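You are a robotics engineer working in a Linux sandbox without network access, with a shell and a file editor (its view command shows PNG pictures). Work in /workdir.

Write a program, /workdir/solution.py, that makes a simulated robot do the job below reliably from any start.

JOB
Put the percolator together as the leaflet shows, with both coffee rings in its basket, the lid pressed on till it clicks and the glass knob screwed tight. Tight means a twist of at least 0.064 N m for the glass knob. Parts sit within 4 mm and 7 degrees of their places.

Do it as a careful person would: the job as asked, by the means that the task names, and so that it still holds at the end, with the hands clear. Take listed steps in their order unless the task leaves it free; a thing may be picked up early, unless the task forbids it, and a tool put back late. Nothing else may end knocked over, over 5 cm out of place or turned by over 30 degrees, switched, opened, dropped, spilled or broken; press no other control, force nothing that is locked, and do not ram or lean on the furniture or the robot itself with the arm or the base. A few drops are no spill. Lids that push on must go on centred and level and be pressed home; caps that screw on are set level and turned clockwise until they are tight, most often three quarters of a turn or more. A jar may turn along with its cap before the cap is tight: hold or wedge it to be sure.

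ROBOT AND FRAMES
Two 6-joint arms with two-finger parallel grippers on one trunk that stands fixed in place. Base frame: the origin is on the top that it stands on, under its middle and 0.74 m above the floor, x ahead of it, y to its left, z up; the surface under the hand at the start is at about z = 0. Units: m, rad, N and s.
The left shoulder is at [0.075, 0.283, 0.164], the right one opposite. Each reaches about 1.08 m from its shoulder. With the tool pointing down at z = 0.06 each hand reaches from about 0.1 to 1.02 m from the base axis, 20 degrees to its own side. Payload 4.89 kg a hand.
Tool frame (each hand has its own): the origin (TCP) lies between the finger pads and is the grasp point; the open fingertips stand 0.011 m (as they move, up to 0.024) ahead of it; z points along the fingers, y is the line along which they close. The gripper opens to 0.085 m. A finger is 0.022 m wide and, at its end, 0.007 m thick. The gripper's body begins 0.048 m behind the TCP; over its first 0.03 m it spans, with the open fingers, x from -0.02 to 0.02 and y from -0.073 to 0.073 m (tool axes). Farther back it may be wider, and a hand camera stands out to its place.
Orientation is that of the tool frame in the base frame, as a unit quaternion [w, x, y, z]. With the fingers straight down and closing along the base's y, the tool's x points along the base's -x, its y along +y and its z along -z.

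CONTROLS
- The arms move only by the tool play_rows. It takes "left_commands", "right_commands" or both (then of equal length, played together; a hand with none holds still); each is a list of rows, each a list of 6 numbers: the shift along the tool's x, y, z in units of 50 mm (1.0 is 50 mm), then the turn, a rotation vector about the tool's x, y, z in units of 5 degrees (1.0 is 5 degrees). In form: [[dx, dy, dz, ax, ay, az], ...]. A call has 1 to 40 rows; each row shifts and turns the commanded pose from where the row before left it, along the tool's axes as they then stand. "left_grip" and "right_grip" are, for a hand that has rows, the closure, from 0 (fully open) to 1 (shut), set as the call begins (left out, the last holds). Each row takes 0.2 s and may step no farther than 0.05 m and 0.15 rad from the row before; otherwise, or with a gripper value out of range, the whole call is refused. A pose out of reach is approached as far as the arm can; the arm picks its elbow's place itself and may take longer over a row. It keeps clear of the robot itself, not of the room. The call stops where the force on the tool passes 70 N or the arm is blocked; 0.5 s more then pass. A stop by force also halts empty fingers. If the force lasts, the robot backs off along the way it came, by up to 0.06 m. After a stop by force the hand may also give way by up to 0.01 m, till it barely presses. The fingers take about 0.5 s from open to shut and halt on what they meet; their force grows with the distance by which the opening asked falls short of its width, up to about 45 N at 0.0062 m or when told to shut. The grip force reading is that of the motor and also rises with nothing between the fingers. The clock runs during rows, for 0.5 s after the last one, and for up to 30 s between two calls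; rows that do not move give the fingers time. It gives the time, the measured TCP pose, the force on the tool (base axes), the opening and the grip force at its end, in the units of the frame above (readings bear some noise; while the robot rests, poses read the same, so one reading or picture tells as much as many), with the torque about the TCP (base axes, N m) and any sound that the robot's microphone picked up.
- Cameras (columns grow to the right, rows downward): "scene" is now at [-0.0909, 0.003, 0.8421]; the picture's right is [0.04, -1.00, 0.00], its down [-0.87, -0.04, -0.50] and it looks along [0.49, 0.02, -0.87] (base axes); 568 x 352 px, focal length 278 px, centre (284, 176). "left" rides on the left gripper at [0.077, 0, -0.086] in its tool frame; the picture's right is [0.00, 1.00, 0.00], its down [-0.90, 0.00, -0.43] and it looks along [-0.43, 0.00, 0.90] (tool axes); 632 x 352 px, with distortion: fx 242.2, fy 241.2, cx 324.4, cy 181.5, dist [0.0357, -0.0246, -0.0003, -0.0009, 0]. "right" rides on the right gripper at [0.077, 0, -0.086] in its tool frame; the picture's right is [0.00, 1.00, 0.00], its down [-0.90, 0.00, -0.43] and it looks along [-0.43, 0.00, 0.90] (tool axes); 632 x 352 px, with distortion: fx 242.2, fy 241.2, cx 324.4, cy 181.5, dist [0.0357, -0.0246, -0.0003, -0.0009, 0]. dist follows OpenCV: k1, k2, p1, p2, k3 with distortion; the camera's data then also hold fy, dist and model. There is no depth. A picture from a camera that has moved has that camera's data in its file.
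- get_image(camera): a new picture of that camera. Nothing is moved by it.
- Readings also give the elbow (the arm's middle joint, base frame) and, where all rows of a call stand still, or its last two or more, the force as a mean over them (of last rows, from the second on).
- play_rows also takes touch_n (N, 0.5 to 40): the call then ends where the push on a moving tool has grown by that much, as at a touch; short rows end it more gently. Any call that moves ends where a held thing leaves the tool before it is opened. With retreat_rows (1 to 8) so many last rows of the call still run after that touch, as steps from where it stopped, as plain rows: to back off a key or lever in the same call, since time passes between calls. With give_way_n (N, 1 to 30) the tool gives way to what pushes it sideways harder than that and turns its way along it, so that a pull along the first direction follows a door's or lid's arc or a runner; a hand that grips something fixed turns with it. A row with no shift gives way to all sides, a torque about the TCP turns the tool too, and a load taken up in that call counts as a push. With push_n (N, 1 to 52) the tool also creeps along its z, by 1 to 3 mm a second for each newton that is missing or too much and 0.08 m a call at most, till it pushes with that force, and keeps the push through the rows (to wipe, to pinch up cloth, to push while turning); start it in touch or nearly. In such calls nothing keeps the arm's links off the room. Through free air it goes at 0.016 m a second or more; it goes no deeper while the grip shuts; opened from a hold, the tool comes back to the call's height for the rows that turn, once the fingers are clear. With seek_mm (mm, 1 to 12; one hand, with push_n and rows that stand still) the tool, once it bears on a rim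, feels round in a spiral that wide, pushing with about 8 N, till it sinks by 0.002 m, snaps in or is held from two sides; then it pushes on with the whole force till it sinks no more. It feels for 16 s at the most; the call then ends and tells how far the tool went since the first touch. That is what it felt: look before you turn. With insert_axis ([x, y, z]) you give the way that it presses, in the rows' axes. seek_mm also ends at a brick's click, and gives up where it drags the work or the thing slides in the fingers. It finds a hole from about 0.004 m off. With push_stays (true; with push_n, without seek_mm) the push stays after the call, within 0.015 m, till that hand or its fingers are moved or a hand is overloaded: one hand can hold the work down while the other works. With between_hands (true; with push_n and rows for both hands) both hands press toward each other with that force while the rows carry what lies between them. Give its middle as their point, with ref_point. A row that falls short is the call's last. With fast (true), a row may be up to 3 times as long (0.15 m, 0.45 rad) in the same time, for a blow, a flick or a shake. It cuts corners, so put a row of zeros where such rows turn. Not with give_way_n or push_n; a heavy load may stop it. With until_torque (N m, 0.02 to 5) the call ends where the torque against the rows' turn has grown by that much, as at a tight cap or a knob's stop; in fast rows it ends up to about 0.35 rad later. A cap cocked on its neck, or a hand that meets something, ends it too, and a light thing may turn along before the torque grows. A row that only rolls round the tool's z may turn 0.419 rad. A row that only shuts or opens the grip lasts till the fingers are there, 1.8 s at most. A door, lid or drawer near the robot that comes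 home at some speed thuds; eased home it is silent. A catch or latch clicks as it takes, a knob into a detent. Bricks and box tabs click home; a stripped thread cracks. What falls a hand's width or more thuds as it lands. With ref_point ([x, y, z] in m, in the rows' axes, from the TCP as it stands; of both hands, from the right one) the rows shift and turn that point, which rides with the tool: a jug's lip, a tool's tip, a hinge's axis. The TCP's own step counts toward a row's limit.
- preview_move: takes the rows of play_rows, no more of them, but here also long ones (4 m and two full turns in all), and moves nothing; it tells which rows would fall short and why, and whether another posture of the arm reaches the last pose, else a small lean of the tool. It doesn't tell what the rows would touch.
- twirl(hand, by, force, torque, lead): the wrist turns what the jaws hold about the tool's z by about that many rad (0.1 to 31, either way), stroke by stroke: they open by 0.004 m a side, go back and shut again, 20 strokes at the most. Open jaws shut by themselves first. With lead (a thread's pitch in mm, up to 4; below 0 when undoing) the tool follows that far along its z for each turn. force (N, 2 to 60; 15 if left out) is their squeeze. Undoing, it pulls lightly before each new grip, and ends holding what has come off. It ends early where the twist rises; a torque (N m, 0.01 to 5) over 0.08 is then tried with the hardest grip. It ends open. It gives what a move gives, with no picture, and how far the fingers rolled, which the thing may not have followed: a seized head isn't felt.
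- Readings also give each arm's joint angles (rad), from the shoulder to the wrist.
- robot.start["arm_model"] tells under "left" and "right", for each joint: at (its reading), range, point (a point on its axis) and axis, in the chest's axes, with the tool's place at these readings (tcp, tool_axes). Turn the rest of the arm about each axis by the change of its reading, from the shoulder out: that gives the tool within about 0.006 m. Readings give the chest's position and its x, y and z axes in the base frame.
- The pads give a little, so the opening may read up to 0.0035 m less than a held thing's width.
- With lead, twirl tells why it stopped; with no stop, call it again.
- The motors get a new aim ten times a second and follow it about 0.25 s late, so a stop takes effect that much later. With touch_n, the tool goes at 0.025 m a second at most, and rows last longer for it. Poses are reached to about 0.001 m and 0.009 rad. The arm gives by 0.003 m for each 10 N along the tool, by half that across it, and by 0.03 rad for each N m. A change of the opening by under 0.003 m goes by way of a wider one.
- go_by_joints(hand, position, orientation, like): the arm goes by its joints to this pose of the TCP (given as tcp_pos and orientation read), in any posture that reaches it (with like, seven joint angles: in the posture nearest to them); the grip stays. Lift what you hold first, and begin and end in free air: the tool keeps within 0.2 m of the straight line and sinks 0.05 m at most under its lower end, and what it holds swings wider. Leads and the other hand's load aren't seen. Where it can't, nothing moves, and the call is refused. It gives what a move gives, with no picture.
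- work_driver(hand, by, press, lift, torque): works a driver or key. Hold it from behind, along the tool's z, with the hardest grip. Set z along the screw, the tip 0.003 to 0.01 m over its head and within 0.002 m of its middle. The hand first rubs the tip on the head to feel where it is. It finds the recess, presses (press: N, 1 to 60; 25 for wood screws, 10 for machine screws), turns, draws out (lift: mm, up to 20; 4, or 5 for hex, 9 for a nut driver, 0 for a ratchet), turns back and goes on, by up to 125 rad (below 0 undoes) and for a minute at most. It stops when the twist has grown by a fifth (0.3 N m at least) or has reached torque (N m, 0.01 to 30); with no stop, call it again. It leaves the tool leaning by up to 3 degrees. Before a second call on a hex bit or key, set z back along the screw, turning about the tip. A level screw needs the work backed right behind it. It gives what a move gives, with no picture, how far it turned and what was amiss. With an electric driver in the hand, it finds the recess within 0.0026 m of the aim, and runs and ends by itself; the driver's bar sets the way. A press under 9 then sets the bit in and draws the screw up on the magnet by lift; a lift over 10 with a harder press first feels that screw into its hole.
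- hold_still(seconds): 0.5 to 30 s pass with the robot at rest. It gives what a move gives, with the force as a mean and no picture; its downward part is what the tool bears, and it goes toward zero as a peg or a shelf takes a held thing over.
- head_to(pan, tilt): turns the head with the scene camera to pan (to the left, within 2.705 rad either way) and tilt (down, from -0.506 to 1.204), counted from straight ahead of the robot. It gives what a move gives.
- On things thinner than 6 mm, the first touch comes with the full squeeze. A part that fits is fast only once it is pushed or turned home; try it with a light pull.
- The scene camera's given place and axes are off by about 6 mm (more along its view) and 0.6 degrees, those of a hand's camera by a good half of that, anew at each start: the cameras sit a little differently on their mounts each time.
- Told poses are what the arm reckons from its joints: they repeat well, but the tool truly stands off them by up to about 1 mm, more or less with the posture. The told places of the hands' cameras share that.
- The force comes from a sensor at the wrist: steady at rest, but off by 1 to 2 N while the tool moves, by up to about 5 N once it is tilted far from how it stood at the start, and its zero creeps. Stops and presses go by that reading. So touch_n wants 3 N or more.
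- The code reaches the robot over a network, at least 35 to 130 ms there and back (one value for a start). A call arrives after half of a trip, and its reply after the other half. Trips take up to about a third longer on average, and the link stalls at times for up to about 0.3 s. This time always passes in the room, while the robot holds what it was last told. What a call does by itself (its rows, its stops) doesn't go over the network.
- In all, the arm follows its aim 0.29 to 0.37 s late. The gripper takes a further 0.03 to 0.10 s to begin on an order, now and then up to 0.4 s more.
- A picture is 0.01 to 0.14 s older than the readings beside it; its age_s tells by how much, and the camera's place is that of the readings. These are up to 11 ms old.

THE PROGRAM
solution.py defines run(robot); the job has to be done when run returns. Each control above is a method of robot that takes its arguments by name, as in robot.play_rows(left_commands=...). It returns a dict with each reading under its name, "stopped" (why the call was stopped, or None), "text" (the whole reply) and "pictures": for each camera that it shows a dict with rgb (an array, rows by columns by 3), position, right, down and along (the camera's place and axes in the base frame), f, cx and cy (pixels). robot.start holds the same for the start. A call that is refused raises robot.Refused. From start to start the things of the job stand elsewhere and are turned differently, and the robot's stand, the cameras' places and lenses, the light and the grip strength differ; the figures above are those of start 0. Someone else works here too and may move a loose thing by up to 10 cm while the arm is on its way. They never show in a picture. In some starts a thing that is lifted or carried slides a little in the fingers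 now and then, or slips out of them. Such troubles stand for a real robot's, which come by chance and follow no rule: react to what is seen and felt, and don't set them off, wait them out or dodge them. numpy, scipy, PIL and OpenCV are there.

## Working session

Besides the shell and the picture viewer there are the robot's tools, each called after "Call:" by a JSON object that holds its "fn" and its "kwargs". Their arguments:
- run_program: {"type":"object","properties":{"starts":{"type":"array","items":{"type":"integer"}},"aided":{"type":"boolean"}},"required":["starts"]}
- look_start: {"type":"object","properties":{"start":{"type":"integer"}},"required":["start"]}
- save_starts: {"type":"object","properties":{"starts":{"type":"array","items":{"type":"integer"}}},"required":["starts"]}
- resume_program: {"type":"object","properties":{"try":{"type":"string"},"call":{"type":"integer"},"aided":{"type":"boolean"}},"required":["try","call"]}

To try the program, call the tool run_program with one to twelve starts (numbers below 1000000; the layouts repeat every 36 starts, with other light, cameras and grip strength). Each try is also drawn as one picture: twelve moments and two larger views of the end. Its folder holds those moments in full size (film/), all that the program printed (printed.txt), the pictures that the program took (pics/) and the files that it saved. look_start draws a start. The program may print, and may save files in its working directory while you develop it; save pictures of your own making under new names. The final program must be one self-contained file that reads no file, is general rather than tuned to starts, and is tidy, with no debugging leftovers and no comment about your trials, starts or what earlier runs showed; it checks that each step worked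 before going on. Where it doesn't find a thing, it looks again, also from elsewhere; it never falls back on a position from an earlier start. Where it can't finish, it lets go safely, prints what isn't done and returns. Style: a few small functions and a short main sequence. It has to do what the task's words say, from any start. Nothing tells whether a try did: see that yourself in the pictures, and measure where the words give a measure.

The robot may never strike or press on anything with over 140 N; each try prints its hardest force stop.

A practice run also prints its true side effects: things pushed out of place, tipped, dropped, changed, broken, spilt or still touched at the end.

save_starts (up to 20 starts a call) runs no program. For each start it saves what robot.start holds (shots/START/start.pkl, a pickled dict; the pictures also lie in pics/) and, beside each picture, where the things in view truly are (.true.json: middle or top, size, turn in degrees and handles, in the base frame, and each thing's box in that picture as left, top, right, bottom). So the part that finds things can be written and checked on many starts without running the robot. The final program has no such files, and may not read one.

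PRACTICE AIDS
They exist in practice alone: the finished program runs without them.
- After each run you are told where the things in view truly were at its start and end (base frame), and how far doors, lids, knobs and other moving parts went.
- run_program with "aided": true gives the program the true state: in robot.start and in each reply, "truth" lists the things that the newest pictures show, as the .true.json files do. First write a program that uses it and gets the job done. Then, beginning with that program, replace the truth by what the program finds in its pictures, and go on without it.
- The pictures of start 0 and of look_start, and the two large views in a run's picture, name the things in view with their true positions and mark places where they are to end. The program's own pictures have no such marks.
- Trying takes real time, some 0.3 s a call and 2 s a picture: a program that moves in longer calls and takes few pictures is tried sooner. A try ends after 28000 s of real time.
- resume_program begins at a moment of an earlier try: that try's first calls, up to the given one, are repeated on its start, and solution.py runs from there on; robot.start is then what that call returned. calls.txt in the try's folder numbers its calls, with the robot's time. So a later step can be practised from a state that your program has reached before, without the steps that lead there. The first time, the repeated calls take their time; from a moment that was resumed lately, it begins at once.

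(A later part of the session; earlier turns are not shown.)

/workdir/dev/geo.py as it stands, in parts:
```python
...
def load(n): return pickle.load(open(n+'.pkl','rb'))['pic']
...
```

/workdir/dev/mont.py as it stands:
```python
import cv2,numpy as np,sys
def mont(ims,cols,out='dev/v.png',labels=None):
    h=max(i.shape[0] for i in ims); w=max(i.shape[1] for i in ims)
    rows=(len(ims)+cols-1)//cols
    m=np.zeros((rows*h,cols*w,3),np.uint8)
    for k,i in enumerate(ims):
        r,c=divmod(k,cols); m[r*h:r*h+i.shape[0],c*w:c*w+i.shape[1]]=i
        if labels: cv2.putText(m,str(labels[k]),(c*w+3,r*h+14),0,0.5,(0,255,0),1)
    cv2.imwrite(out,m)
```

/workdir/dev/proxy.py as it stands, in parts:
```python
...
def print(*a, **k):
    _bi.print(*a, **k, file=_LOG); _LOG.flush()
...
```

```bash
cd /workdir; python3 - <<'E'
import pickle
tr=pickle.load(open('runs/014_start23/trace.pkl','rb'))
d=pickle.load(open('shots/23/start.pkl','rb')); print(d['left_tcp_pos'],d['left_joint angles'])
for t in tr:
    if t['side']=='left': print(t['n'],t['where'],t['r']['left_tcp_pos'],t['r']['left_joint angles'],[ (k,v) for k,v in t['r'].items() if not k.startswith(('left_','right_','chest','head','t','stopped','left joints'))])
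import numpy as np
for s in range(36):
    d=pickle.load(open(f'shots/{s}/start.pkl','rb'))
    for h in ('left','right'):
        j=d[h+'_joint angles']
        if abs(j[5]-1.571)>0.02 or abs(j[0]-j[6])>0.05: print(s,h,d[h+'_tcp_pos'],d[h+'_orientation'],j)
E
```

```text
[0.513, 0.2819, 0.2718] [0.009, -0.072, 0.0, 1.833, 1.761, 1.571, 0.009]
2 park>travel [0.467, 0.5239, 0.3595] [-0.576, -0.223, 0.0, 1.735, 1.513, 1.567, -0.005] []
26 survey>travel [0.467, 0.5241, 0.3595] [-0.578, -0.223, 0.0, 1.735, 1.515, 1.567, -0.014] [('left hand out of reach, approached as far as the arm can', 'row 2 (row 2: the arm would meet the other arm; short by 0.004 m and 0.105 rad)')]
28 survey>travel [0.4672, 0.5228, 0.3595] [-0.574, -0.223, 0.0, 1.737, 1.515, 1.567, -0.012] [('left hand out of reach, approached as far as the arm can', 'row 2 (row 2: the arm would meet the other arm; short by 0.012 m and 0.105 rad)')]
30 survey>travel [0.4672, 0.5228, 0.3595] [-0.574, -0.223, 0.0, 1.737, 1.515, 1.567, -0.012] [('left hand out of reach, approached as far as the arm can', 'row 2 (row 2: the arm would meet the other arm; short by 0.022 m and 0.122 rad)')]
32 survey>travel [0.4596, 0.0457, 0.3193] [0.504, 0.096, 0.0, 1.541, 1.632, 1.567, -0.248] []
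34 survey>travel [0.4703, 0.3366, 0.3196] [-0.124, -0.223, 0.0, 1.834, 1.609, 1.573, 2.267] []
36 calib>travel [0.2494, 0.0797, 0.2748] [0.71, -0.293, 0.0, 2.002, 1.709, 1.569, -0.112] [('left hand out of reach, approached as far as the arm can', 'row 25 (row 25: the arm would meet the other arm; short by 0.005 m and 0.035 rad)')]
38 calib>travel [0.2495, 0.0797, 0.2749] [0.709, -0.293, 0.0, 2.002, 1.709, 1.567, -0.112] [('left hand out of reach, approached as far as the arm can', 'row 2 (row 2: the arm would meet the other arm; short by 0.016 m and 0.017 rad)')]
40 calib>travel [0.2495, 0.0797, 0.2749] [0.709, -0.293, 0.0, 2.002, 1.709, 1.567, -0.112] [('left hand out of reach, approached as far as the arm can', 'row 2 (row 2: the arm would meet the other arm; short by 0.016 m and 0.017 rad)')]
42 calib>travel [0.2495, 0.0797, 0.2749] [0.709, -0.293, 0.0, 2.002, 1.709, 1.567, -0.112] [('left hand out of reach, approached as far as the arm can', 'row 2 (row 2: the arm would meet the other arm; short by 0.019 m and 0.017 rad)')]
44 calib>travel [0.2468, 0.0826, 0.2738] [0.709, -0.304, 0.0, 2.012, 1.709, 1.567, -0.035] [('left hand out of reach, approached as far as the arm can', 'row 3 (row 3: the arm would meet the other arm; short by 0.006 m and 0.122 rad)')]
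46 calib>travel [0.2468, 0.0826, 0.2738] [0.709, -0.304, 0.0, 2.012, 1.709, 1.567, -0.035] [('left hand out of reach, approached as far as the arm can', 'row 2 (row 2: the arm would meet the other arm; short by 0.009 m and 0.122 rad)')]
49 take[stem]>grip [0.2468, 0.0826, 0.2737] [0.712, -0.298, 0.0, 2.007, 1.702, 1.573, -0.031] []
```

```bash
cd /workdir; python3 - <<'E'
import pickle,cv2,glob,sys
sys.path.insert(0,'dev')
from mont import *
tr=pickle.load(open('runs/014_start23/trace.pkl','rb'))
for t in tr:
    if t['side']=='right' or t['n'] in (26,36): print(t['n'],t['where'],t['r']['right_tcp_pos'],t['r']['right_joint angles'],t['r']['right_elbow'],[ v for k,v in t['r'].items() if 'out of' in k])
f=sorted(glob.glob('runs/014_start23/film/*.png')); print(f, cv2.imread(f[0]).shape)
mont([cv2.resize(cv2.imread(f[i]),(640,400)) for i in (6,9)],2)
E
```

```text
1 park>travel [0.4669, -0.5239, 0.3602] [-0.574, -0.222, 0.0, 1.731, 1.511, 1.573, -0.003] [-0.0153, -0.3631, 0.579] []
3 survey>travel [0.4582, -0.4594, 0.3201] [-0.44, -0.272, 0.0, 1.873, 1.599, 1.573, -1.941] [-0.0409, -0.365, 0.5729] []
5 survey>travel [0.4378, -0.2368, 0.3199] [0.126, -0.222, 0.0, 1.834, 1.611, 1.571, -1.923] [-0.033, -0.425, 0.579] []
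7 survey>travel [0.238, -0.142, 0.32] [0.585, -0.459, 0.0, 1.984, 1.52, 1.573, -1.616] [-0.101, -0.518, 0.5451] []
9 survey>travel [0.4616, -0.0445, 0.3192] [0.508, 0.099, 0.0, 1.536, 1.635, 1.574, -0.241] [0.0939, -0.3928, 0.587] []
11 survey>travel [0.4709, -0.3359, 0.32] [-0.126, -0.225, 0.0, 1.838, 1.614, 1.567, 2.272] [-0.0329, -0.401, 0.578] []
13 calib>travel [0.2143, 0.0581, 0.2495] [0.988, 0.01, 0.0, 1.81, 1.82, 1.567, 1.408] [0.0571, -0.412, 0.5888] []
15 calib>travel [0.176, 0.1602, 0.3303] [1.145, 0.202, 0.0, 1.389, 1.588, 1.571, -0.005] [0.0889, -0.3399, 0.5802] []
17 calib>travel [0.1759, 0.1604, 0.2203] [1.145, 0.243, 0.0, 1.623, 1.862, 1.571, -0.005] [0.096, -0.3239, 0.5772] []
19 calib>travel [0.1437, 0.09, 0.2504] [1.145, 0.045, 0.0, 1.772, 1.815, 1.571, -0.005] [0.062, -0.3989, 0.5888] []
21 calib>travel [0.087, 0.1167, 0.2499] [1.269, 0.096, 0.0, 1.719, 1.812, 1.571, -1.164] [0.065, -0.3791, 0.5871] ['row 12 (row 12: the arm would meet the other arm; short by 0.007 m and 0.14 rad)']
23 calib>travel [0.0882, 0.1169, 0.2508] [1.265, 0.096, 0.0, 1.717, 1.81, 1.569, -1.166] [0.066, -0.3789, 0.5867] ['row 2 (row 2: the arm would meet the other arm; short by 0.017 m and 0.052 rad)']
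25 park>travel [0.0882, 0.1169, 0.2507] [1.265, 0.096, 0.0, 1.717, 1.81, 1.569, -1.166] [0.066, -0.3789, 0.5867] ['row 1 (row 1: the arm would meet the other arm; short by 0.036 m and 0.0 rad)']
26 survey>travel [0.0882, 0.1169, 0.2507] [1.265, 0.096, 0.0, 1.717, 1.81, 1.569, -1.166] [0.066, -0.3789, 0.5867] ['row 2 (row 2: the arm would meet the other arm; short by 0.004 m and 0.105 rad)']
36 calib>travel [0.0882, 0.1169, 0.2507] [1.265, 0.096, 0.0, 1.717, 1.81, 1.569, -1.166] [0.066, -0.3789, 0.587] ['row 25 (row 25: the arm would meet the other arm; short by 0.005 m and 0.035 rad)']
48 take[stem]>park>travel [0.0882, 0.1169, 0.2507] [1.265, 0.096, 0.0, 1.717, 1.81, 1.569, -1.166] [0.066, -0.3789, 0.587] ['row 1 (row 1: the arm would meet the other arm; short by 0.036 m and 0.0 rad)']
['runs/014_start23/film/00_0s.png', 'runs/014_start23/film/01_8s.png', 'runs/014_start23/film/02_16s.png', 'runs/014_start23/film/03_22s.png', 'runs/014_start23/film/04_28s.png', 'runs/014_start23/film/05_37s.png', 'runs/014_start23/film/06_47s.png', 'runs/014_start23/film/07_55s.png', 'runs/014_start23/film/08_61s.png', 'runs/014_start23/film/09_66s.png', 'runs/014_start23/film/10_72s.png', 'runs/014_start23/film/11_75s.png'] (400, 640, 3)
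```

View /workdir/dev/v.png

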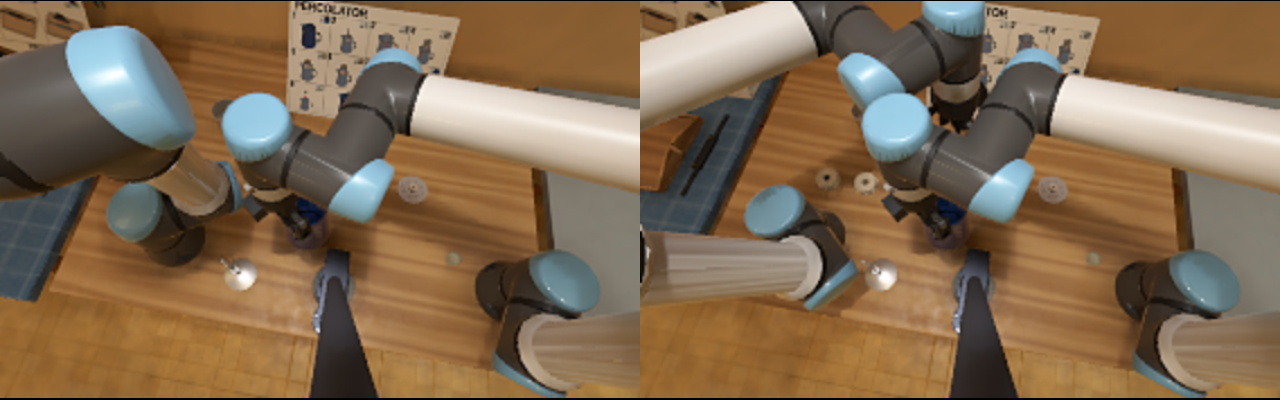

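```bash
cd /workdir; ls dev runs; cat dev/p_head.py dev/p_motion.py
```

```text
dev:
a1.py
a2.py
a3.py
a4.py
collect.py
e1.py
e2.py
e3.py
e4.py
e5.py
geo.py
lay.png
lib0.py
m0.png
m1.png
m2.png
mont.py
motion.py
ov.py
ov.txt
ov2.py
p_head.py
p_motion.py
proxy.py
v.png
v2.png

runs:
002_start1
004_start0
005_start0
006_start0
007_start0
008_start0
009_start0
010_start0
011_start0
012_start0
013_start0
014_start1
014_start23
"""Puts the percolator together: stem, spring, basket, two coffee rings, spreader, lid, knob."""
from dataclasses import dataclass

import cv2
import numpy as np
from scipy import ndimage
from scipy.optimize import least_squares
from scipy.spatial.transform import Rotation


@dataclass(frozen=True)
class Part:
    """Sizes of a part in m. Heights count from the part's foot, mouth, release and seat from the table."""
    name: str
    radius: float
    height: float
    grasp: float = 0.0     # height of the TCP when it holds the part
    width: float = 0.0     # what the fingers close on
    gap: float = 0.0       # opening of the fingers on the way to it
    mouth: float = 0.0     # where its foot first meets the work
    release: float = 0.0   # where its foot is when the fingers let go
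    seat: float = 0.0      # where its foot ends up


POT = Part('pot', 0.0625, 0.160)
STEM = Part('stem', 0.040, 0.168, 0.160, 0.0066, 0.040, 0.162, 0.004, 0.004)
SPRING = Part('spring', 0.0068, 0.020, 0.033, 0.0137, 0.034, 0.172, 0.112, 0.068)
BASKET = Part('basket', 0.0395, 0.054, 0.060, 0.0133, 0.030, 0.172, 0.088, 0.088)
RING = Part('ring', 0.029, 0.022, 0.031, 0.0590, 0.076, 0.172, 0.134, 0.092)
SPREADER = Part('spreader', 0.040, 0.022, 0.034, 0.0175, 0.038, 0.166, 0.136, 0.136)
LID = Part('lid', 0.0515, 0.038, 0.051, 0.0398, 0.060, 0.162, 0.153, 0.152)
KNOB = Part('knob', 0.016, 0.033, 0.0385, 0.0320, 0.056, 0.190, 0.1877, 0.183)
LEAFLET_ORDER = (STEM, SPRING, BASKET, RING, RING, SPREADER, LID, KNOB)

UP = np.array([0.0, 0.0, 1.0])
STILL = [0.0] * 6
FULL_OPENING = 0.085
CAMERA_AT = np.array([0.077, 0.0, -0.086])
CRUISE = 0.30
UPRIGHT_REACH = 0.255


class Trouble(Exception):
    """A step that could not be done."""


def at(xy, z):
    return np.array([xy[0], xy[1], z])


def heading(angle):
    return np.array([np.cos(angle), np.sin(angle)])


def distance(a, b):
    return float(np.hypot(a[0] - b[0], a[1] - b[1]))


def facing(yaw, lean=0.0):
    """Tool axes for fingers down and the camera behind them; lean swings the wrist forward."""
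    return Rotation.from_euler('yz', [lean, yaw]).as_matrix() @ np.diag([-1.0, 1.0, -1.0])


def turn_between(a, b):
    return Rotation.from_matrix(a.T @ b).as_rotvec()


# ---------------------------------------------------------------- moving

class Arm:
    """One arm, moved by poses (position, axes) in the base frame."""

    def __init__(self, robot, side):
        self.robot, self.side, self.reading = robot, side, robot.start
        self.sign = 1 if side == 'left' else -1
        self.base = np.array(robot.start['arm_model'][side]['point'][0][:2])
        self.aim = self.pose()

    def read(self, name):
        return self.reading[f'{self.side}_{name}']

    def pose(self):
        return np.array(self.read('tcp_pos')), Rotation.from_quat(np.roll(self.read('orientation'), -1)).as_matrix()

    def polar(self, xy):
        d = np.array(xy[:2]) - self.base
        return np.arctan2(d[1], d[0]), np.hypot(*d)

    def middle_yaw(self, xy):
        """The yaw at which the wrist is in the middle of its range over that place."""
        angle, r = self.polar(xy)
        return angle + self.sign * np.arcsin(0.133 / max(r, UPRIGHT_REACH))

    def yaw(self):
        joints, y = self.read('joint angles'), self.aim[1][:, 1]
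        rough = self.sign * (joints[6] - joints[0])
        return rough + (np.arctan2(-y[0], y[1]) - rough + np.pi) % (2 * np.pi) - np.pi

    def rows(self, poses, step, turn_step=0.14):
        rows, (p, axes) = [], self.aim
        for q, goal in poses:
            turn = turn_between(axes, goal)
            n = int(max(np.linalg.norm(q - p) / step, np.linalg.norm(turn) / turn_step)) + 1
            for i in range(n):
                now = axes @ Rotation.from_rotvec(turn * i / n).as_matrix()
                rows.append([*(now.T @ (q - p) / n / 0.05), *(np.degrees(turn / n) / 5)])
            p, axes = q, goal
        return np.array(rows).tolist()

    def play(self, rows, **options):
        self.reading = self.robot.play_rows(**{f'{self.side}_commands': rows}, **options)
        return self.reading['stopped']

    def reaches(self, poses):
        reply = self.robot.preview_move(**{f'{self.side}_commands': self.rows(poses, 0.5, 1.5)})
        return 'fall short' not in reply['text']

    def follow(self, poses, step=0.04, **options):
        """Goes through the poses; tells whether it arrived."""
        rows = self.rows(poses, step) + [STILL]
        stopped = any(self.play(rows[i:i + 40], **options) for i in range(0, len(rows), 40))
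        (p, axes), (goal, goal_axes) = self.pose(), poses[-1]
        aligned = np.linalg.norm(turn_between(axes, goal_axes)) < 0.025
        arrived = not stopped and aligned and np.linalg.norm(p - goal) < 0.004
        self.aim = (goal if arrived else p, goal_axes if aligned else axes)
        return arrived

    def move(self, p, axes=None, **options):
        return self.follow([(np.array(p, float), self.aim[1] if axes is None else axes)], **options)

    def feel(self, p):
        """Moves slowly; tells whether it met something before p."""
        return not self.move(p, step=0.005, touch_n=4)

    def line_up(self, p, axes):
        """Comes to p along the fingers in short steps, correcting what the joints leave off."""
        for back in (0.009, 0.006, 0.003, 0.0):
            goal = p - back * axes[:, 2]
            self.move(goal, axes)
            q, now = self.pose()
            if back:
                self.aim = (goal + 0.7 * (q - goal), axes @ Rotation.from_rotvec(0.4 * turn_between(axes, now)).as_matrix())

    def grip(self, opening):
        self.play([STILL], **{f'{self.side}_grip': float(np.clip(1 - opening / FULL_OPENING, 0, 1))})
        return self.read('opening')

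    def holds(self, part):
        return abs(self.read('opening') - part.width) < 0.004 and self.read('grasp_force') > 5

    def route(self, p, yaw, lean=0.0, height=CRUISE):
        """Up, round the arm's own base and clear of the trunk, then down to p."""
        start, axes = self.aim
        first = np.array([*self.polar(start), max(start[2], height), self.yaw(), 0.0])
        last = np.array([*self.polar(p), max(p[2], height), yaw, lean])
        first[1], last[1] = max(first[1], UPRIGHT_REACH), max(last[1], UPRIGHT_REACH)
        poses = [(at(self.base + first[1] * heading(first[0]), first[2]), axes)]
        for t in np.linspace(0, 1, 7)[1:]:
            angle, r, z, *turn = first + t * (last - first)
            xy = self.base + r * heading(angle)
            xy *= max(1.0, min(0.16, np.hypot(*p[:2])) / np.hypot(*xy))
            poses.append((at(xy, z), facing(*turn)))
        return poses + [(np.array(p, float), facing(yaw, lean))]

    def travel(self, p, yaw, lean=0.0, height=CRUISE):
        return self.follow(self.route(p, yaw, lean, height))

    def park(self):
        spot = at(self.base + 0.42 * heading(self.sign * 0.25), 0.36)
        if np.linalg.norm(self.aim[0] - spot) > 0.01:
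            self.travel(spot, self.middle_yaw(spot), height=0.36)


def tool_spheres(opening):
    """Balls (x, y, z, radius in the tool frame) that cover the hand and its camera."""
    half = opening / 2
    side = [(0, half + 0.006, 0.012, 0.012), (0, half + 0.007, -0.008, 0.014),
            (0, half / 2 + 0.028, -0.032, 0.02), (0, 0.055, -0.062, 0.022)]
    body = [(0, 0, -0.09, 0.045), (0, 0, -0.15, 0.045), (0, 0, -0.21, 0.06), (0.077, 0, -0.098, 0.034)]
    return np.array(side + [(x, -y, z, r) for x, y, z, r in side] + body)


def clearance(p, axes, opening, obstacles):
    """Least gap between the hand at that pose and upright cylinders (xy, radius, height)."""
    balls = tool_spheres(opening)
    centres = p + balls[:, :3] @ axes.T
    gaps = [np.hypot(np.maximum(np.hypot(*(centres[:, :2] - xy).T) - radius, 0),
                     np.maximum(centres[:, 2] - height, 0)) - balls[:, 3] for xy, radius, height in obstacles]
    return float(np.min(gaps)) if gaps else 1.0


def grasp_pose(part, xy, axes):
    """TCP position at which the fingertips are as deep on the part as in an upright grasp."""
    return at(xy, part.grasp - 0.022) - 0.022 * axes[:, 2]


def plan_grasp(arm, part, xy, obstacles):
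    """Yaw and lean that the arm reaches, with room round the hand. Near its base the hand has to lean."""
    angle, r = arm.polar(xy)
    middle = arm.middle_yaw(xy)
    upright = [(middle + turn, 0.0) for turn in np.arange(-2.6, 2.7, 0.2) if r > UPRIGHT_REACH - 0.05]
    leaning = [(angle + turn, lean) for turn in (0, -0.35, 0.35) for lean in (0.25, 0.42, 0.58, 0.72) if r < UPRIGHT_REACH]

    def cost(choice):
        yaw, lean = choice
        axes = facing(yaw, lean)
        room = clearance(grasp_pose(part, xy, axes), axes, part.gap, obstacles)
        toward_leaflet = np.interp(xy[0], [0.3, 0.42], [0.1, 1.0]) * abs(yaw)
        return 100 * max(0.025 - room, 0) + (3 + lean + abs(yaw - angle) if lean else toward_leaflet)

    for yaw, lean in sorted(upright, key=cost)[:4] + sorted(leaning, key=cost):
        axes = facing(yaw, lean)
        p = grasp_pose(part, xy, axes)
        if arm.reaches(arm.route(p - 0.09 * axes[:, 2], yaw, lean) + [(p - 0.006 * UP, axes)]):
            return yaw, lean
    return None
```

```bash
cd /workdir; cat dev/collect.py dev/proxy.py dev/geo.py dev/mont.py
```

```text
SURVEY = ((0.1, 0.40, -1.6), (-0.45, 0.42, -1.6), (-1.0, 0.33, -1.2), (-0.75, 0.55, 0.0), (-0.2, 0.42, 2.6))

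class World:
    def __init__(s, robot):
        s.robot = robot; s.T = {}; s.L, s.R = Arm(robot, 'left'), Arm(robot, 'right'); s.note(robot.start['truth'])
    def note(s, truth):
        rings = [t for t in truth if 'ring' in t['name'].split()]
        for t in truth:
            n = _SHORT(t['name'])
            if n == 'ring':
                old = [k for k in ('ring', 'ring2') if k in s.T]
                near = [k for k in old if distance(s.T[k]['centre'], t['centre']) < 0.03]
                n = near[0] if near else ('ring' if 'ring' not in s.T else 'ring2' if 'ring2' not in s.T else min(old, key=lambda k: distance(s.T[k]['centre'], t['centre'])))
            s.T[n] = t
    def look(s, arm, tag):
        s.robot.tag = tag
        t = s.robot.get_image(camera=arm.side)['truth']; s.note(t); return t
    def pot(s):
        t = s.T['pot']; return np.array(t['centre'][:2]) - 0.0147 * heading(np.radians(t['yaw']))
    def obstacles(s, but):
        K = {p.name: p for p in LEAFLET_ORDER}
        return [(s.pot(), 0.09, 0.17)] + [(np.array(t['centre'][:2]), K[n.strip('2')].radius, K[n.strip('2')].height) for n, t in s.T.items() if n.strip('2') in K and n != but]

def survey(w, arm):
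    for angle, r, turn in SURVEY:
        xy = arm.base + r * heading(arm.sign * angle)
        if not arm.travel(at(xy, 0.32), arm.sign * (angle + turn)): print('survey short', arm.side, angle)
        w.look(arm, 'survey')

def calib(w, arm):
    pot = w.pot(); m = arm.middle_yaw(pot)
    for turn, z, off in ((-1.57, 0.25, 0.077), (0, 0.33, 0.077), (0, 0.22, 0.077), (0, 0.25, 0.0), (1.57, 0.25, 0.077), (1.57, 0.25, 0.0)):
        arm.travel(at(pot + off * heading(m + turn), z), m + turn, height=0.22); w.look(arm, 'calib')

def take(w, part, key):
    for attempt in range(4):
        if key not in w.T: raise Trouble(key + ' unknown')
        t = w.T[key]; xy = np.array(t['centre'][:2])
        if t['tilt'] > 20: raise Trouble(f'{key} lies {t}')
        arm, other = (w.L, w.R) if xy[1] > 0 else (w.R, w.L)
        other.park(); arm.grip(part.gap)
        plan = plan_grasp(arm, part, xy, w.obstacles(key))
        if plan is None: raise Trouble('no plan ' + key)
        yaw, lean = plan; axes = facing(yaw, lean); p = grasp_pose(part, xy, axes)
        print('take', key, xy, arm.side, 'yaw', round(yaw, 2), 'lean', lean, 'room', round(clearance(p, axes, part.gap, w.obstacles(key)), 3))
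        arm.travel(p - 0.09 * axes[:, 2], yaw, lean); w.look(arm, 'far ' + key)
        if distance(w.T[key]['centre'], xy) > 0.004: print('MOVED far', key, xy, w.T[key]); continue
        arm.move(p - 0.04 * axes[:, 2]); w.look(arm, 'near ' + key)
        if distance(w.T[key]['centre'], xy) > 0.004: print('MOVED near', key, xy, w.T[key]); continue
        arm.line_up(p - 0.025 * axes[:, 2], axes)
        if arm.feel(p): print('touched early')
        arm.grip(0); w.note(arm.reading['truth'])
        if not arm.holds(part):
            print('MISSED', key, arm.read('opening'), w.T[key]); arm.grip(part.gap); arm.move(p - 0.09 * axes[:, 2]); w.look(arm, 'miss'); continue
        arm.move(p + 0.03 * UP, step=0.015); w.look(arm, 'held ' + key)
        if not lean: 
            if arm.holds(part): return arm
            print('LOST on lift', key, w.T[key]); continue
        a0, r0 = arm.polar(xy)
        spots = [arm.base + r * heading(a0 + d) for r in (0.29, 0.33, 0.37) for d in np.arange(-0.9, 0.91, 0.15)]
        obs = w.obstacles(key) + [(np.zeros(2), 0.1, 1)]
        spot = max(spots, key=lambda s: min(0.05, min(distance(s, c) - r - part.radius for c, r, h in obs)) - 0.1 * distance(s, xy) - max(0, s[0] - 0.38) - max(0, 0.08 - s[0]) - max(0, abs(s[1]) - 0.5))
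        axes2 = facing(yaw + arm.polar(spot)[0] - a0, lean); q = grasp_pose(part, spot, axes2)
        out = at(p[:2] + 0.06 * heading(a0), p[2] + 0.07)
        ok = arm.follow([(out, axes), (q + 0.07 * UP, axes2), (q + 0.012 * UP, axes2)], step=0.025)
        arm.feel(q - 0.01 * UP); arm.grip(part.gap); arm.move(arm.aim[0] - 0.09 * axes2[:, 2])
        old = w.T.pop(key); w.T[key] = dict(old, centre=[*spot, 0]); w.look(arm, 'fetched ' + key)
        print('fetched', ok, spot.round(3), w.T[key]['centre'], w.T[key]['tilt'])
    raise Trouble('take ' + key)

def put(w, arm, part, key):
    pot = w.pot(); yaw = arm.middle_yaw(pot) + (2.7 if part is KNOB else 0); axes = facing(yaw)
    top = part.grasp + max(part.mouth, 0.172) + 0.03
    arm.travel(at(pot + 0.077 * heading(yaw), top), yaw, height=max(top, 0.27)); tr = w.look(arm, 'nadir ' + key)
    if distance(pot, w.pot()) > 0.004: print('POT MOVED', pot, w.pot())
    pot = w.pot()
    if not arm.holds(part):
        print('LOST on way', key, arm.read('opening'), w.T.get(key)); return False
    mine = [t for t in tr if _SHORT(t['name']) == part.name and t['centre'][2] > 0.17]
    off = np.array(mine[0]['centre']) - arm.pose()[0] + (part.grasp - part.height / 2) * UP if mine else np.zeros(3)
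    print('in hand', key, (axes.T @ off * 1000).round(1), mine and mine[0]['tilt'])
    xy = pot - off[:2]
    arm.line_up(at(xy, part.grasp + part.mouth + 0.008 - off[2]), axes); w.look(arm, 'mouth ' + key)
    drop = part.release - part.seat > 0.01
    t = arm.feel(at(xy, part.grasp + part.release - off[2] - (0 if drop else 0.008)))
    e = arm.pose()[0] - at(xy, part.grasp + part.release - off[2])
    print('put', key, t, (e * 1000).round(1))
    if e[2] > 0.004: raise Trouble('stuck ' + key)
    if part is LID:
        arm.play([STILL] * 10, push_n=22)
    if part is KNOB:
        for stroke in range(2):
            arm.play([STILL] * 3, push_n=12)
            j0 = arm.read('joint angles')[6]
            arm.play([[0, 0, 0, 0, 0, np.degrees(0.135 if stroke else 0.145) / 5]] * 37 + [STILL] * 2, push_n=12, until_torque=0.1)
            print('stroke', round(arm.read('joint angles')[6] - j0, 2), arm.read('tcp_pos'), arm.read('wrist_torque'))
            if stroke == 0:
                z = arm.pose()[0]; arm.grip(0.044); arm.aim = arm.pose(); arm.travel(z + 0.012 * UP, yaw, height=0); arm.line_up(z, axes); arm.grip(0)
        for i in range(3):
            arm.play([[0, 0, 0, 0, 0, np.degrees(0.03) / 5]] + [STILL] * 3, push_n=12); print('more', arm.read('wrist_torque'), [(_SHORT(t['name']), t['yaw'], t['foot_top_z'][0]) for t in arm.reading['truth'] if _SHORT(t['name']) in ('knob', 'lid', 'pot')])
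    arm.grip(part.width + (0.005 if part is RING else 0.012))
    if part in (LID, KNOB): arm.aim = arm.pose()
    arm.move(at(xy, max(0.235, arm.aim[0][2] + 0.04)), step=0.02); tr = w.look(arm, 'after ' + key)
    print('after', [(_SHORT(t['name']), t['foot_top_z'][0], t['tilt']) for t in tr if distance(t['centre'], pot) < 0.03])
    return True

def run(robot):
    w = World(robot)
    try:
        w.R.park(); w.L.park()
        for arm in (w.R, w.L):
            survey(w, arm); calib(w, arm)
            if arm is w.R: arm.park()
        second = False
        for part in LEAFLET_ORDER:
            key = part.name + ('2' if part is RING and second else ''); second = part is RING
            for i in range(3):
                arm = take(w, part, key)
                if put(w, arm, part, key): break
                w.T.pop(key); survey(w, arm); print('found again', w.T.get(key))
        print('DONE')
    except Trouble as e:
        print('TROUBLE', e)


# ---------------------------------------------------------------- DEV ONLY
import pickle as _pk, sys as _sys, builtins as _bi
_run = run
_LOG = open('log.txt', 'w')
_SHORT = lambda n: n.split()[-1].replace('plate', 'spreader')
def print(*a, **k):
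    _bi.print(*a, **k, file=_LOG); _LOG.flush()
class _Proxy:
    def __init__(s, r):
        s._r, s.start, s.Refused, s.n, s.last, s.trace, s.tag = r, r.start, r.Refused, 0, r.start, [], ''
    def __getattr__(s, name):
        def call(**k):
            f = _sys._getframe(1); stack = []
            while f and f.f_code.co_name != 'run':
                p = f.f_locals.get('part')
                stack.append(f.f_code.co_name + (f'[{p.name}]' if hasattr(p, 'name') else '')); f = f.f_back
            where = '>'.join(x for x in reversed(stack) if not x.startswith(('<', 'play', 'follow')))
            r = getattr(s._r, name)(**k); s.n += 1
            if name == 'get_image':
                pic = dict(r['pictures'][k['camera']]); pic['rgb'] = cv2.imencode('.png', pic['rgb'])[1]
                _pk.dump(dict(pic=pic, truth=r.get('truth'), where=where, tag=s.tag, side=k['camera'], state={a: b for a, b in s.last.items() if a != 'pictures'}), open(f'p{s.n:04d}.pkl', 'wb'))
                print(f'  #{s.n} picture {where} {s.tag}')
            elif name != 'preview_move':
                s.last = r
                side = 'left' if 'left_commands' in k or k.get('hand') == 'left' else 'right'
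                heard = [l for l in r['text'].split('\n') if l.startswith('heard')]
                s.trace.append(dict(n=s.n, where=where, side=side, r={a: b for a, b in r.items() if a not in ('pictures', 'text')}, heard=heard))
                if heard or r['stopped']:
                    print(f"  #{s.n} t={r['t']} {where} {r[side + '_tcp_pos']} w={r[side + '_opening']} {heard or ''} {(r['stopped'] or '')[:95]}")
            return r
        return call
def run(robot):
    p = _Proxy(robot)
    try:
        _run(p)
    finally:
        _pk.dump(p.trace, open('trace.pkl', 'wb'))
import numpy as np,cv2,pickle
def camR(p): return np.array([p['right'],p['down'],p['along']],float)
def proj(p,X):
    X=np.asarray(X,float); c=(X-p['position'])@camR(p).T
    x=c[...,0]/c[...,2]; y=c[...,1]/c[...,2]
    k1,k2,p1,p2,k3=p.get('dist',np.zeros(5)); r2=x*x+y*y
    s=1+k1*r2+k2*r2**2+k3*r2**3
    xd=x*s+2*p1*x*y+p2*(r2+2*x*x); yd=y*s+p1*(r2+2*y*y)+2*p2*x*y
    return np.stack([p['f']*xd+p['cx'],p.get('fy',p['f'])*yd+p['cy']],-1)
def rect(p,c,half,res,e1=(1,0,0),e2=(0,1,0)):
    n=int(round(half/res)); g=np.arange(-n,n+1)*res
    X=np.array(c)+g[None,:,None]*np.array(e1)-g[:,None,None]*np.array(e2)
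    uv=proj(p,X).astype(np.float32)
    return cv2.remap(p['rgb'],uv[...,0],uv[...,1],cv2.INTER_CUBIC)[...,::-1].copy()
def load(n): return pickle.load(open(n+'.pkl','rb'))['pic']
def grid(im,res,step=0.01):
    n=im.shape[0]//2; o=im.copy(); s=step/res
    for k in range(-int(n/s),int(n/s)+1):
        a=int(round(n+k*s)); col=(0,255,0) if k else (0,0,255)
        cv2.line(o,(a,0),(a,2*n),col,1); cv2.line(o,(0,a),(2*n,a),col,1)
    return cv2.addWeighted(o,0.3,im,0.7,0)
def side(p,c,half,res):
    d=np.array(c)-p['position']; d[2]=0; d/=np.linalg.norm(d)
    return rect(p,c,half,res,(d[1],-d[0],0),(0,0,1))
import cv2,numpy as np,sys
def mont(ims,cols,out='dev/v.png',labels=None):
    h=max(i.shape[0] for i in ims); w=max(i.shape[1] for i in ims)
    rows=(len(ims)+cols-1)//cols
    m=np.zeros((rows*h,cols*w,3),np.uint8)
    for k,i in enumerate(ims):
        r,c=divmod(k,cols); m[r*h:r*h+i.shape[0],c*w:c*w+i.shape[1]]=i
        if labels: cv2.putText(m,str(labels[k]),(c*w+3,r*h+14),0,0.5,(0,255,0),1)
    cv2.imwrite(out,m)
```

```bash
cd /workdir; cat runs/014_start1/log.txt | cut -c1-200 | head -70; python -c "
import pickle
s=pickle.load(open('shots/0/start.pkl','rb'))
print(s.keys()); print(s['arm_model']['left'])
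"; nproc; free -g
```

```text
  #4 picture survey>look survey
  #6 picture survey>look survey
  #8 picture survey>look survey
  #10 picture survey>look survey
  #12 picture survey>look survey
  #14 picture calib>look calib
  #16 picture calib>look calib
  #18 picture calib>look calib
  #20 picture calib>look calib
  #22 picture calib>look calib
  #24 picture calib>look calib
  #27 picture survey>look survey
  #29 picture survey>look survey
  #31 picture survey>look survey
  #33 picture survey>look survey
  #35 picture survey>look survey
  #37 picture calib>look calib
  #39 picture calib>look calib
  #41 picture calib>look calib
  #43 picture calib>look calib
  #45 picture calib>look calib
  #47 picture calib>look calib
take stem [0.355 0.255] left yaw 0.09 lean 0.0 room 0.033
  #51 picture take[stem]>look far stem
  #53 picture take[stem]>look near stem
  #61 picture take[stem]>look held stem
  #63 picture put[stem]>look nadir stem
in hand stem [-1.3 -0.4 -0.6] 0
  #68 picture put[stem]>look mouth stem
  #69 t=135.0 put[stem]>feel>move [0.2937, 0.0953, 0.1637] w=0.0067  stopped in row 35 (left hand): the force on the tool changed by as much as was asked; the comma
put stem True [-0.4 -0.7  0.3]
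  #72 picture put[stem]>look after stem
after [('pot', 0.0, 0), ('stem', 0.004, 0)]
take spring [0.254 0.422] left yaw 0.01 lean 0.25 room 0.067
  #76 picture take[spring]>look far spring
  #78 picture take[spring]>look near spring
  #86 picture take[spring]>look held spring
  #88 t=159.8 take[spring]>feel>move [0.3529, 0.3789, 0.0317] w=0.0137  stopped in row 5 (left hand): the force on the tool changed by as much as was asked; the comman
  #91 picture take[spring]>look fetched spring
fetched True [0.347 0.38 ] [0.348, 0.379, 0.01] 0
take spring [0.348 0.379] left yaw -0.07 lean 0.0 room 0.051
  #95 picture take[spring]>look far spring
  #97 picture take[spring]>look near spring
  #105 picture take[spring]>look held spring
  #107 picture put[spring]>look nadir spring
in hand spring [ 0.   0.  -0.6] 0
  #112 picture put[spring]>look mouth spring
put spring False [-0.1 -0.1 -0.4]
  #116 picture put[spring]>look after spring
after [('pot', 0.0, 0), ('stem', 0.004, 0), ('spring', 0.068, 0)]
take basket [0.476 0.256] left yaw -0.07 lean 0.0 room 0.073
  #120 picture take[basket]>look far basket
  #122 picture take[basket]>look near basket
  #130 picture take[basket]>look held basket
  #132 picture put[basket]>look nadir basket
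in hand basket [ 0.6  0.3 -0.6] 0
  #137 picture put[basket]>look mouth basket
  #138 t=227.7 put[basket]>feel>move [0.2955, 0.0943, 0.1481] w=0.0137  stopped in row 21 (left hand): the force on the tool changed by as much as was asked; the comma
put basket True [ 0.3 -0.   0.7]
  #141 picture put[basket]>look after basket
after [('pot', 0.0, 0), ('stem', 0.004, 0), ('basket', 0.088, 0)]
take ring [0.432 0.443] left yaw 0.03 lean 0.0 room 0.18
  #145 picture take[ring]>look far ring
  #147 picture take[ring]>look near ring
  #155 picture take[ring]>look held ring
  #157 picture put[ring]>look nadir ring
in hand ring [-0.3 -0.1 -0.8] 0
  #162 picture put[ring]>look mouth ring
put ring False [ 0.2 -0.   0.2]
  #166 picture put[ring]>look after ring
dict_keys(['stopped', 'text', 't', 'left_tcp_pos', 'left_orientation', 'left_ft_force', 'left_wrist_torque', 'left_opening', 'left_grasp_force', 'left_joint angles', 'left_elbow', 'right_tcp_pos', 'right_orientation', 'right_ft_force', 'right_wrist_torque', 'right_opening', 'right_grasp_force', 'right_joint angles', 'right_elbow', 'chest position', 'chest axes', 'head pan, tilt', 'pictures', 'arm_model'])
{'at': [-0.10926, 0.24086, 0.0, 1.39749, 1.63817, 1.5701, -0.10961], 'range': [[-2.96706, 2.96706], [-1.65806, 1.95477], [0.0, 0.0], [0.03491, 2.86234], [-1.15192, 4.76475], [-2.96706, 2.96706], [-3.05433, 3.05433]], 'point': [[0.06, 0.42, 0.0], [0.0751, 0.2828, 0.0], [0.0751, 0.2828, 0.0], [0.1615, 0.4241, 0.4128], [0.5503, 0.4668, 0.3863], [0.5642, 0.3405, 0.3863], [0.6636, 0.3514, 0.2863]], 'axis': [[0.0, 0.0, -1.0], [-0.1091, 0.994, 0.0], [0.0, 0.0, 0.0], [-0.1091, 0.994, 0.0], [0.1091, -0.994, 0.0], [0.994, 0.1091, -0.0002], [0.0001, 0.0007, 1.0]], 'slides': [False, False, False, False, False, False, False], 'tcp': [0.6635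, 0.3513, 0.1443], 'tool_axes': [[-1.0, 0.0002, 0.0001], [0.0002, 1.0, -0.0007], [-0.0001, -0.0007, -1.0]]}
2
               total        used        free      shared  buff/cache   available
Mem:               3           0           3           0           0           3
Swap:              0           0           0
```

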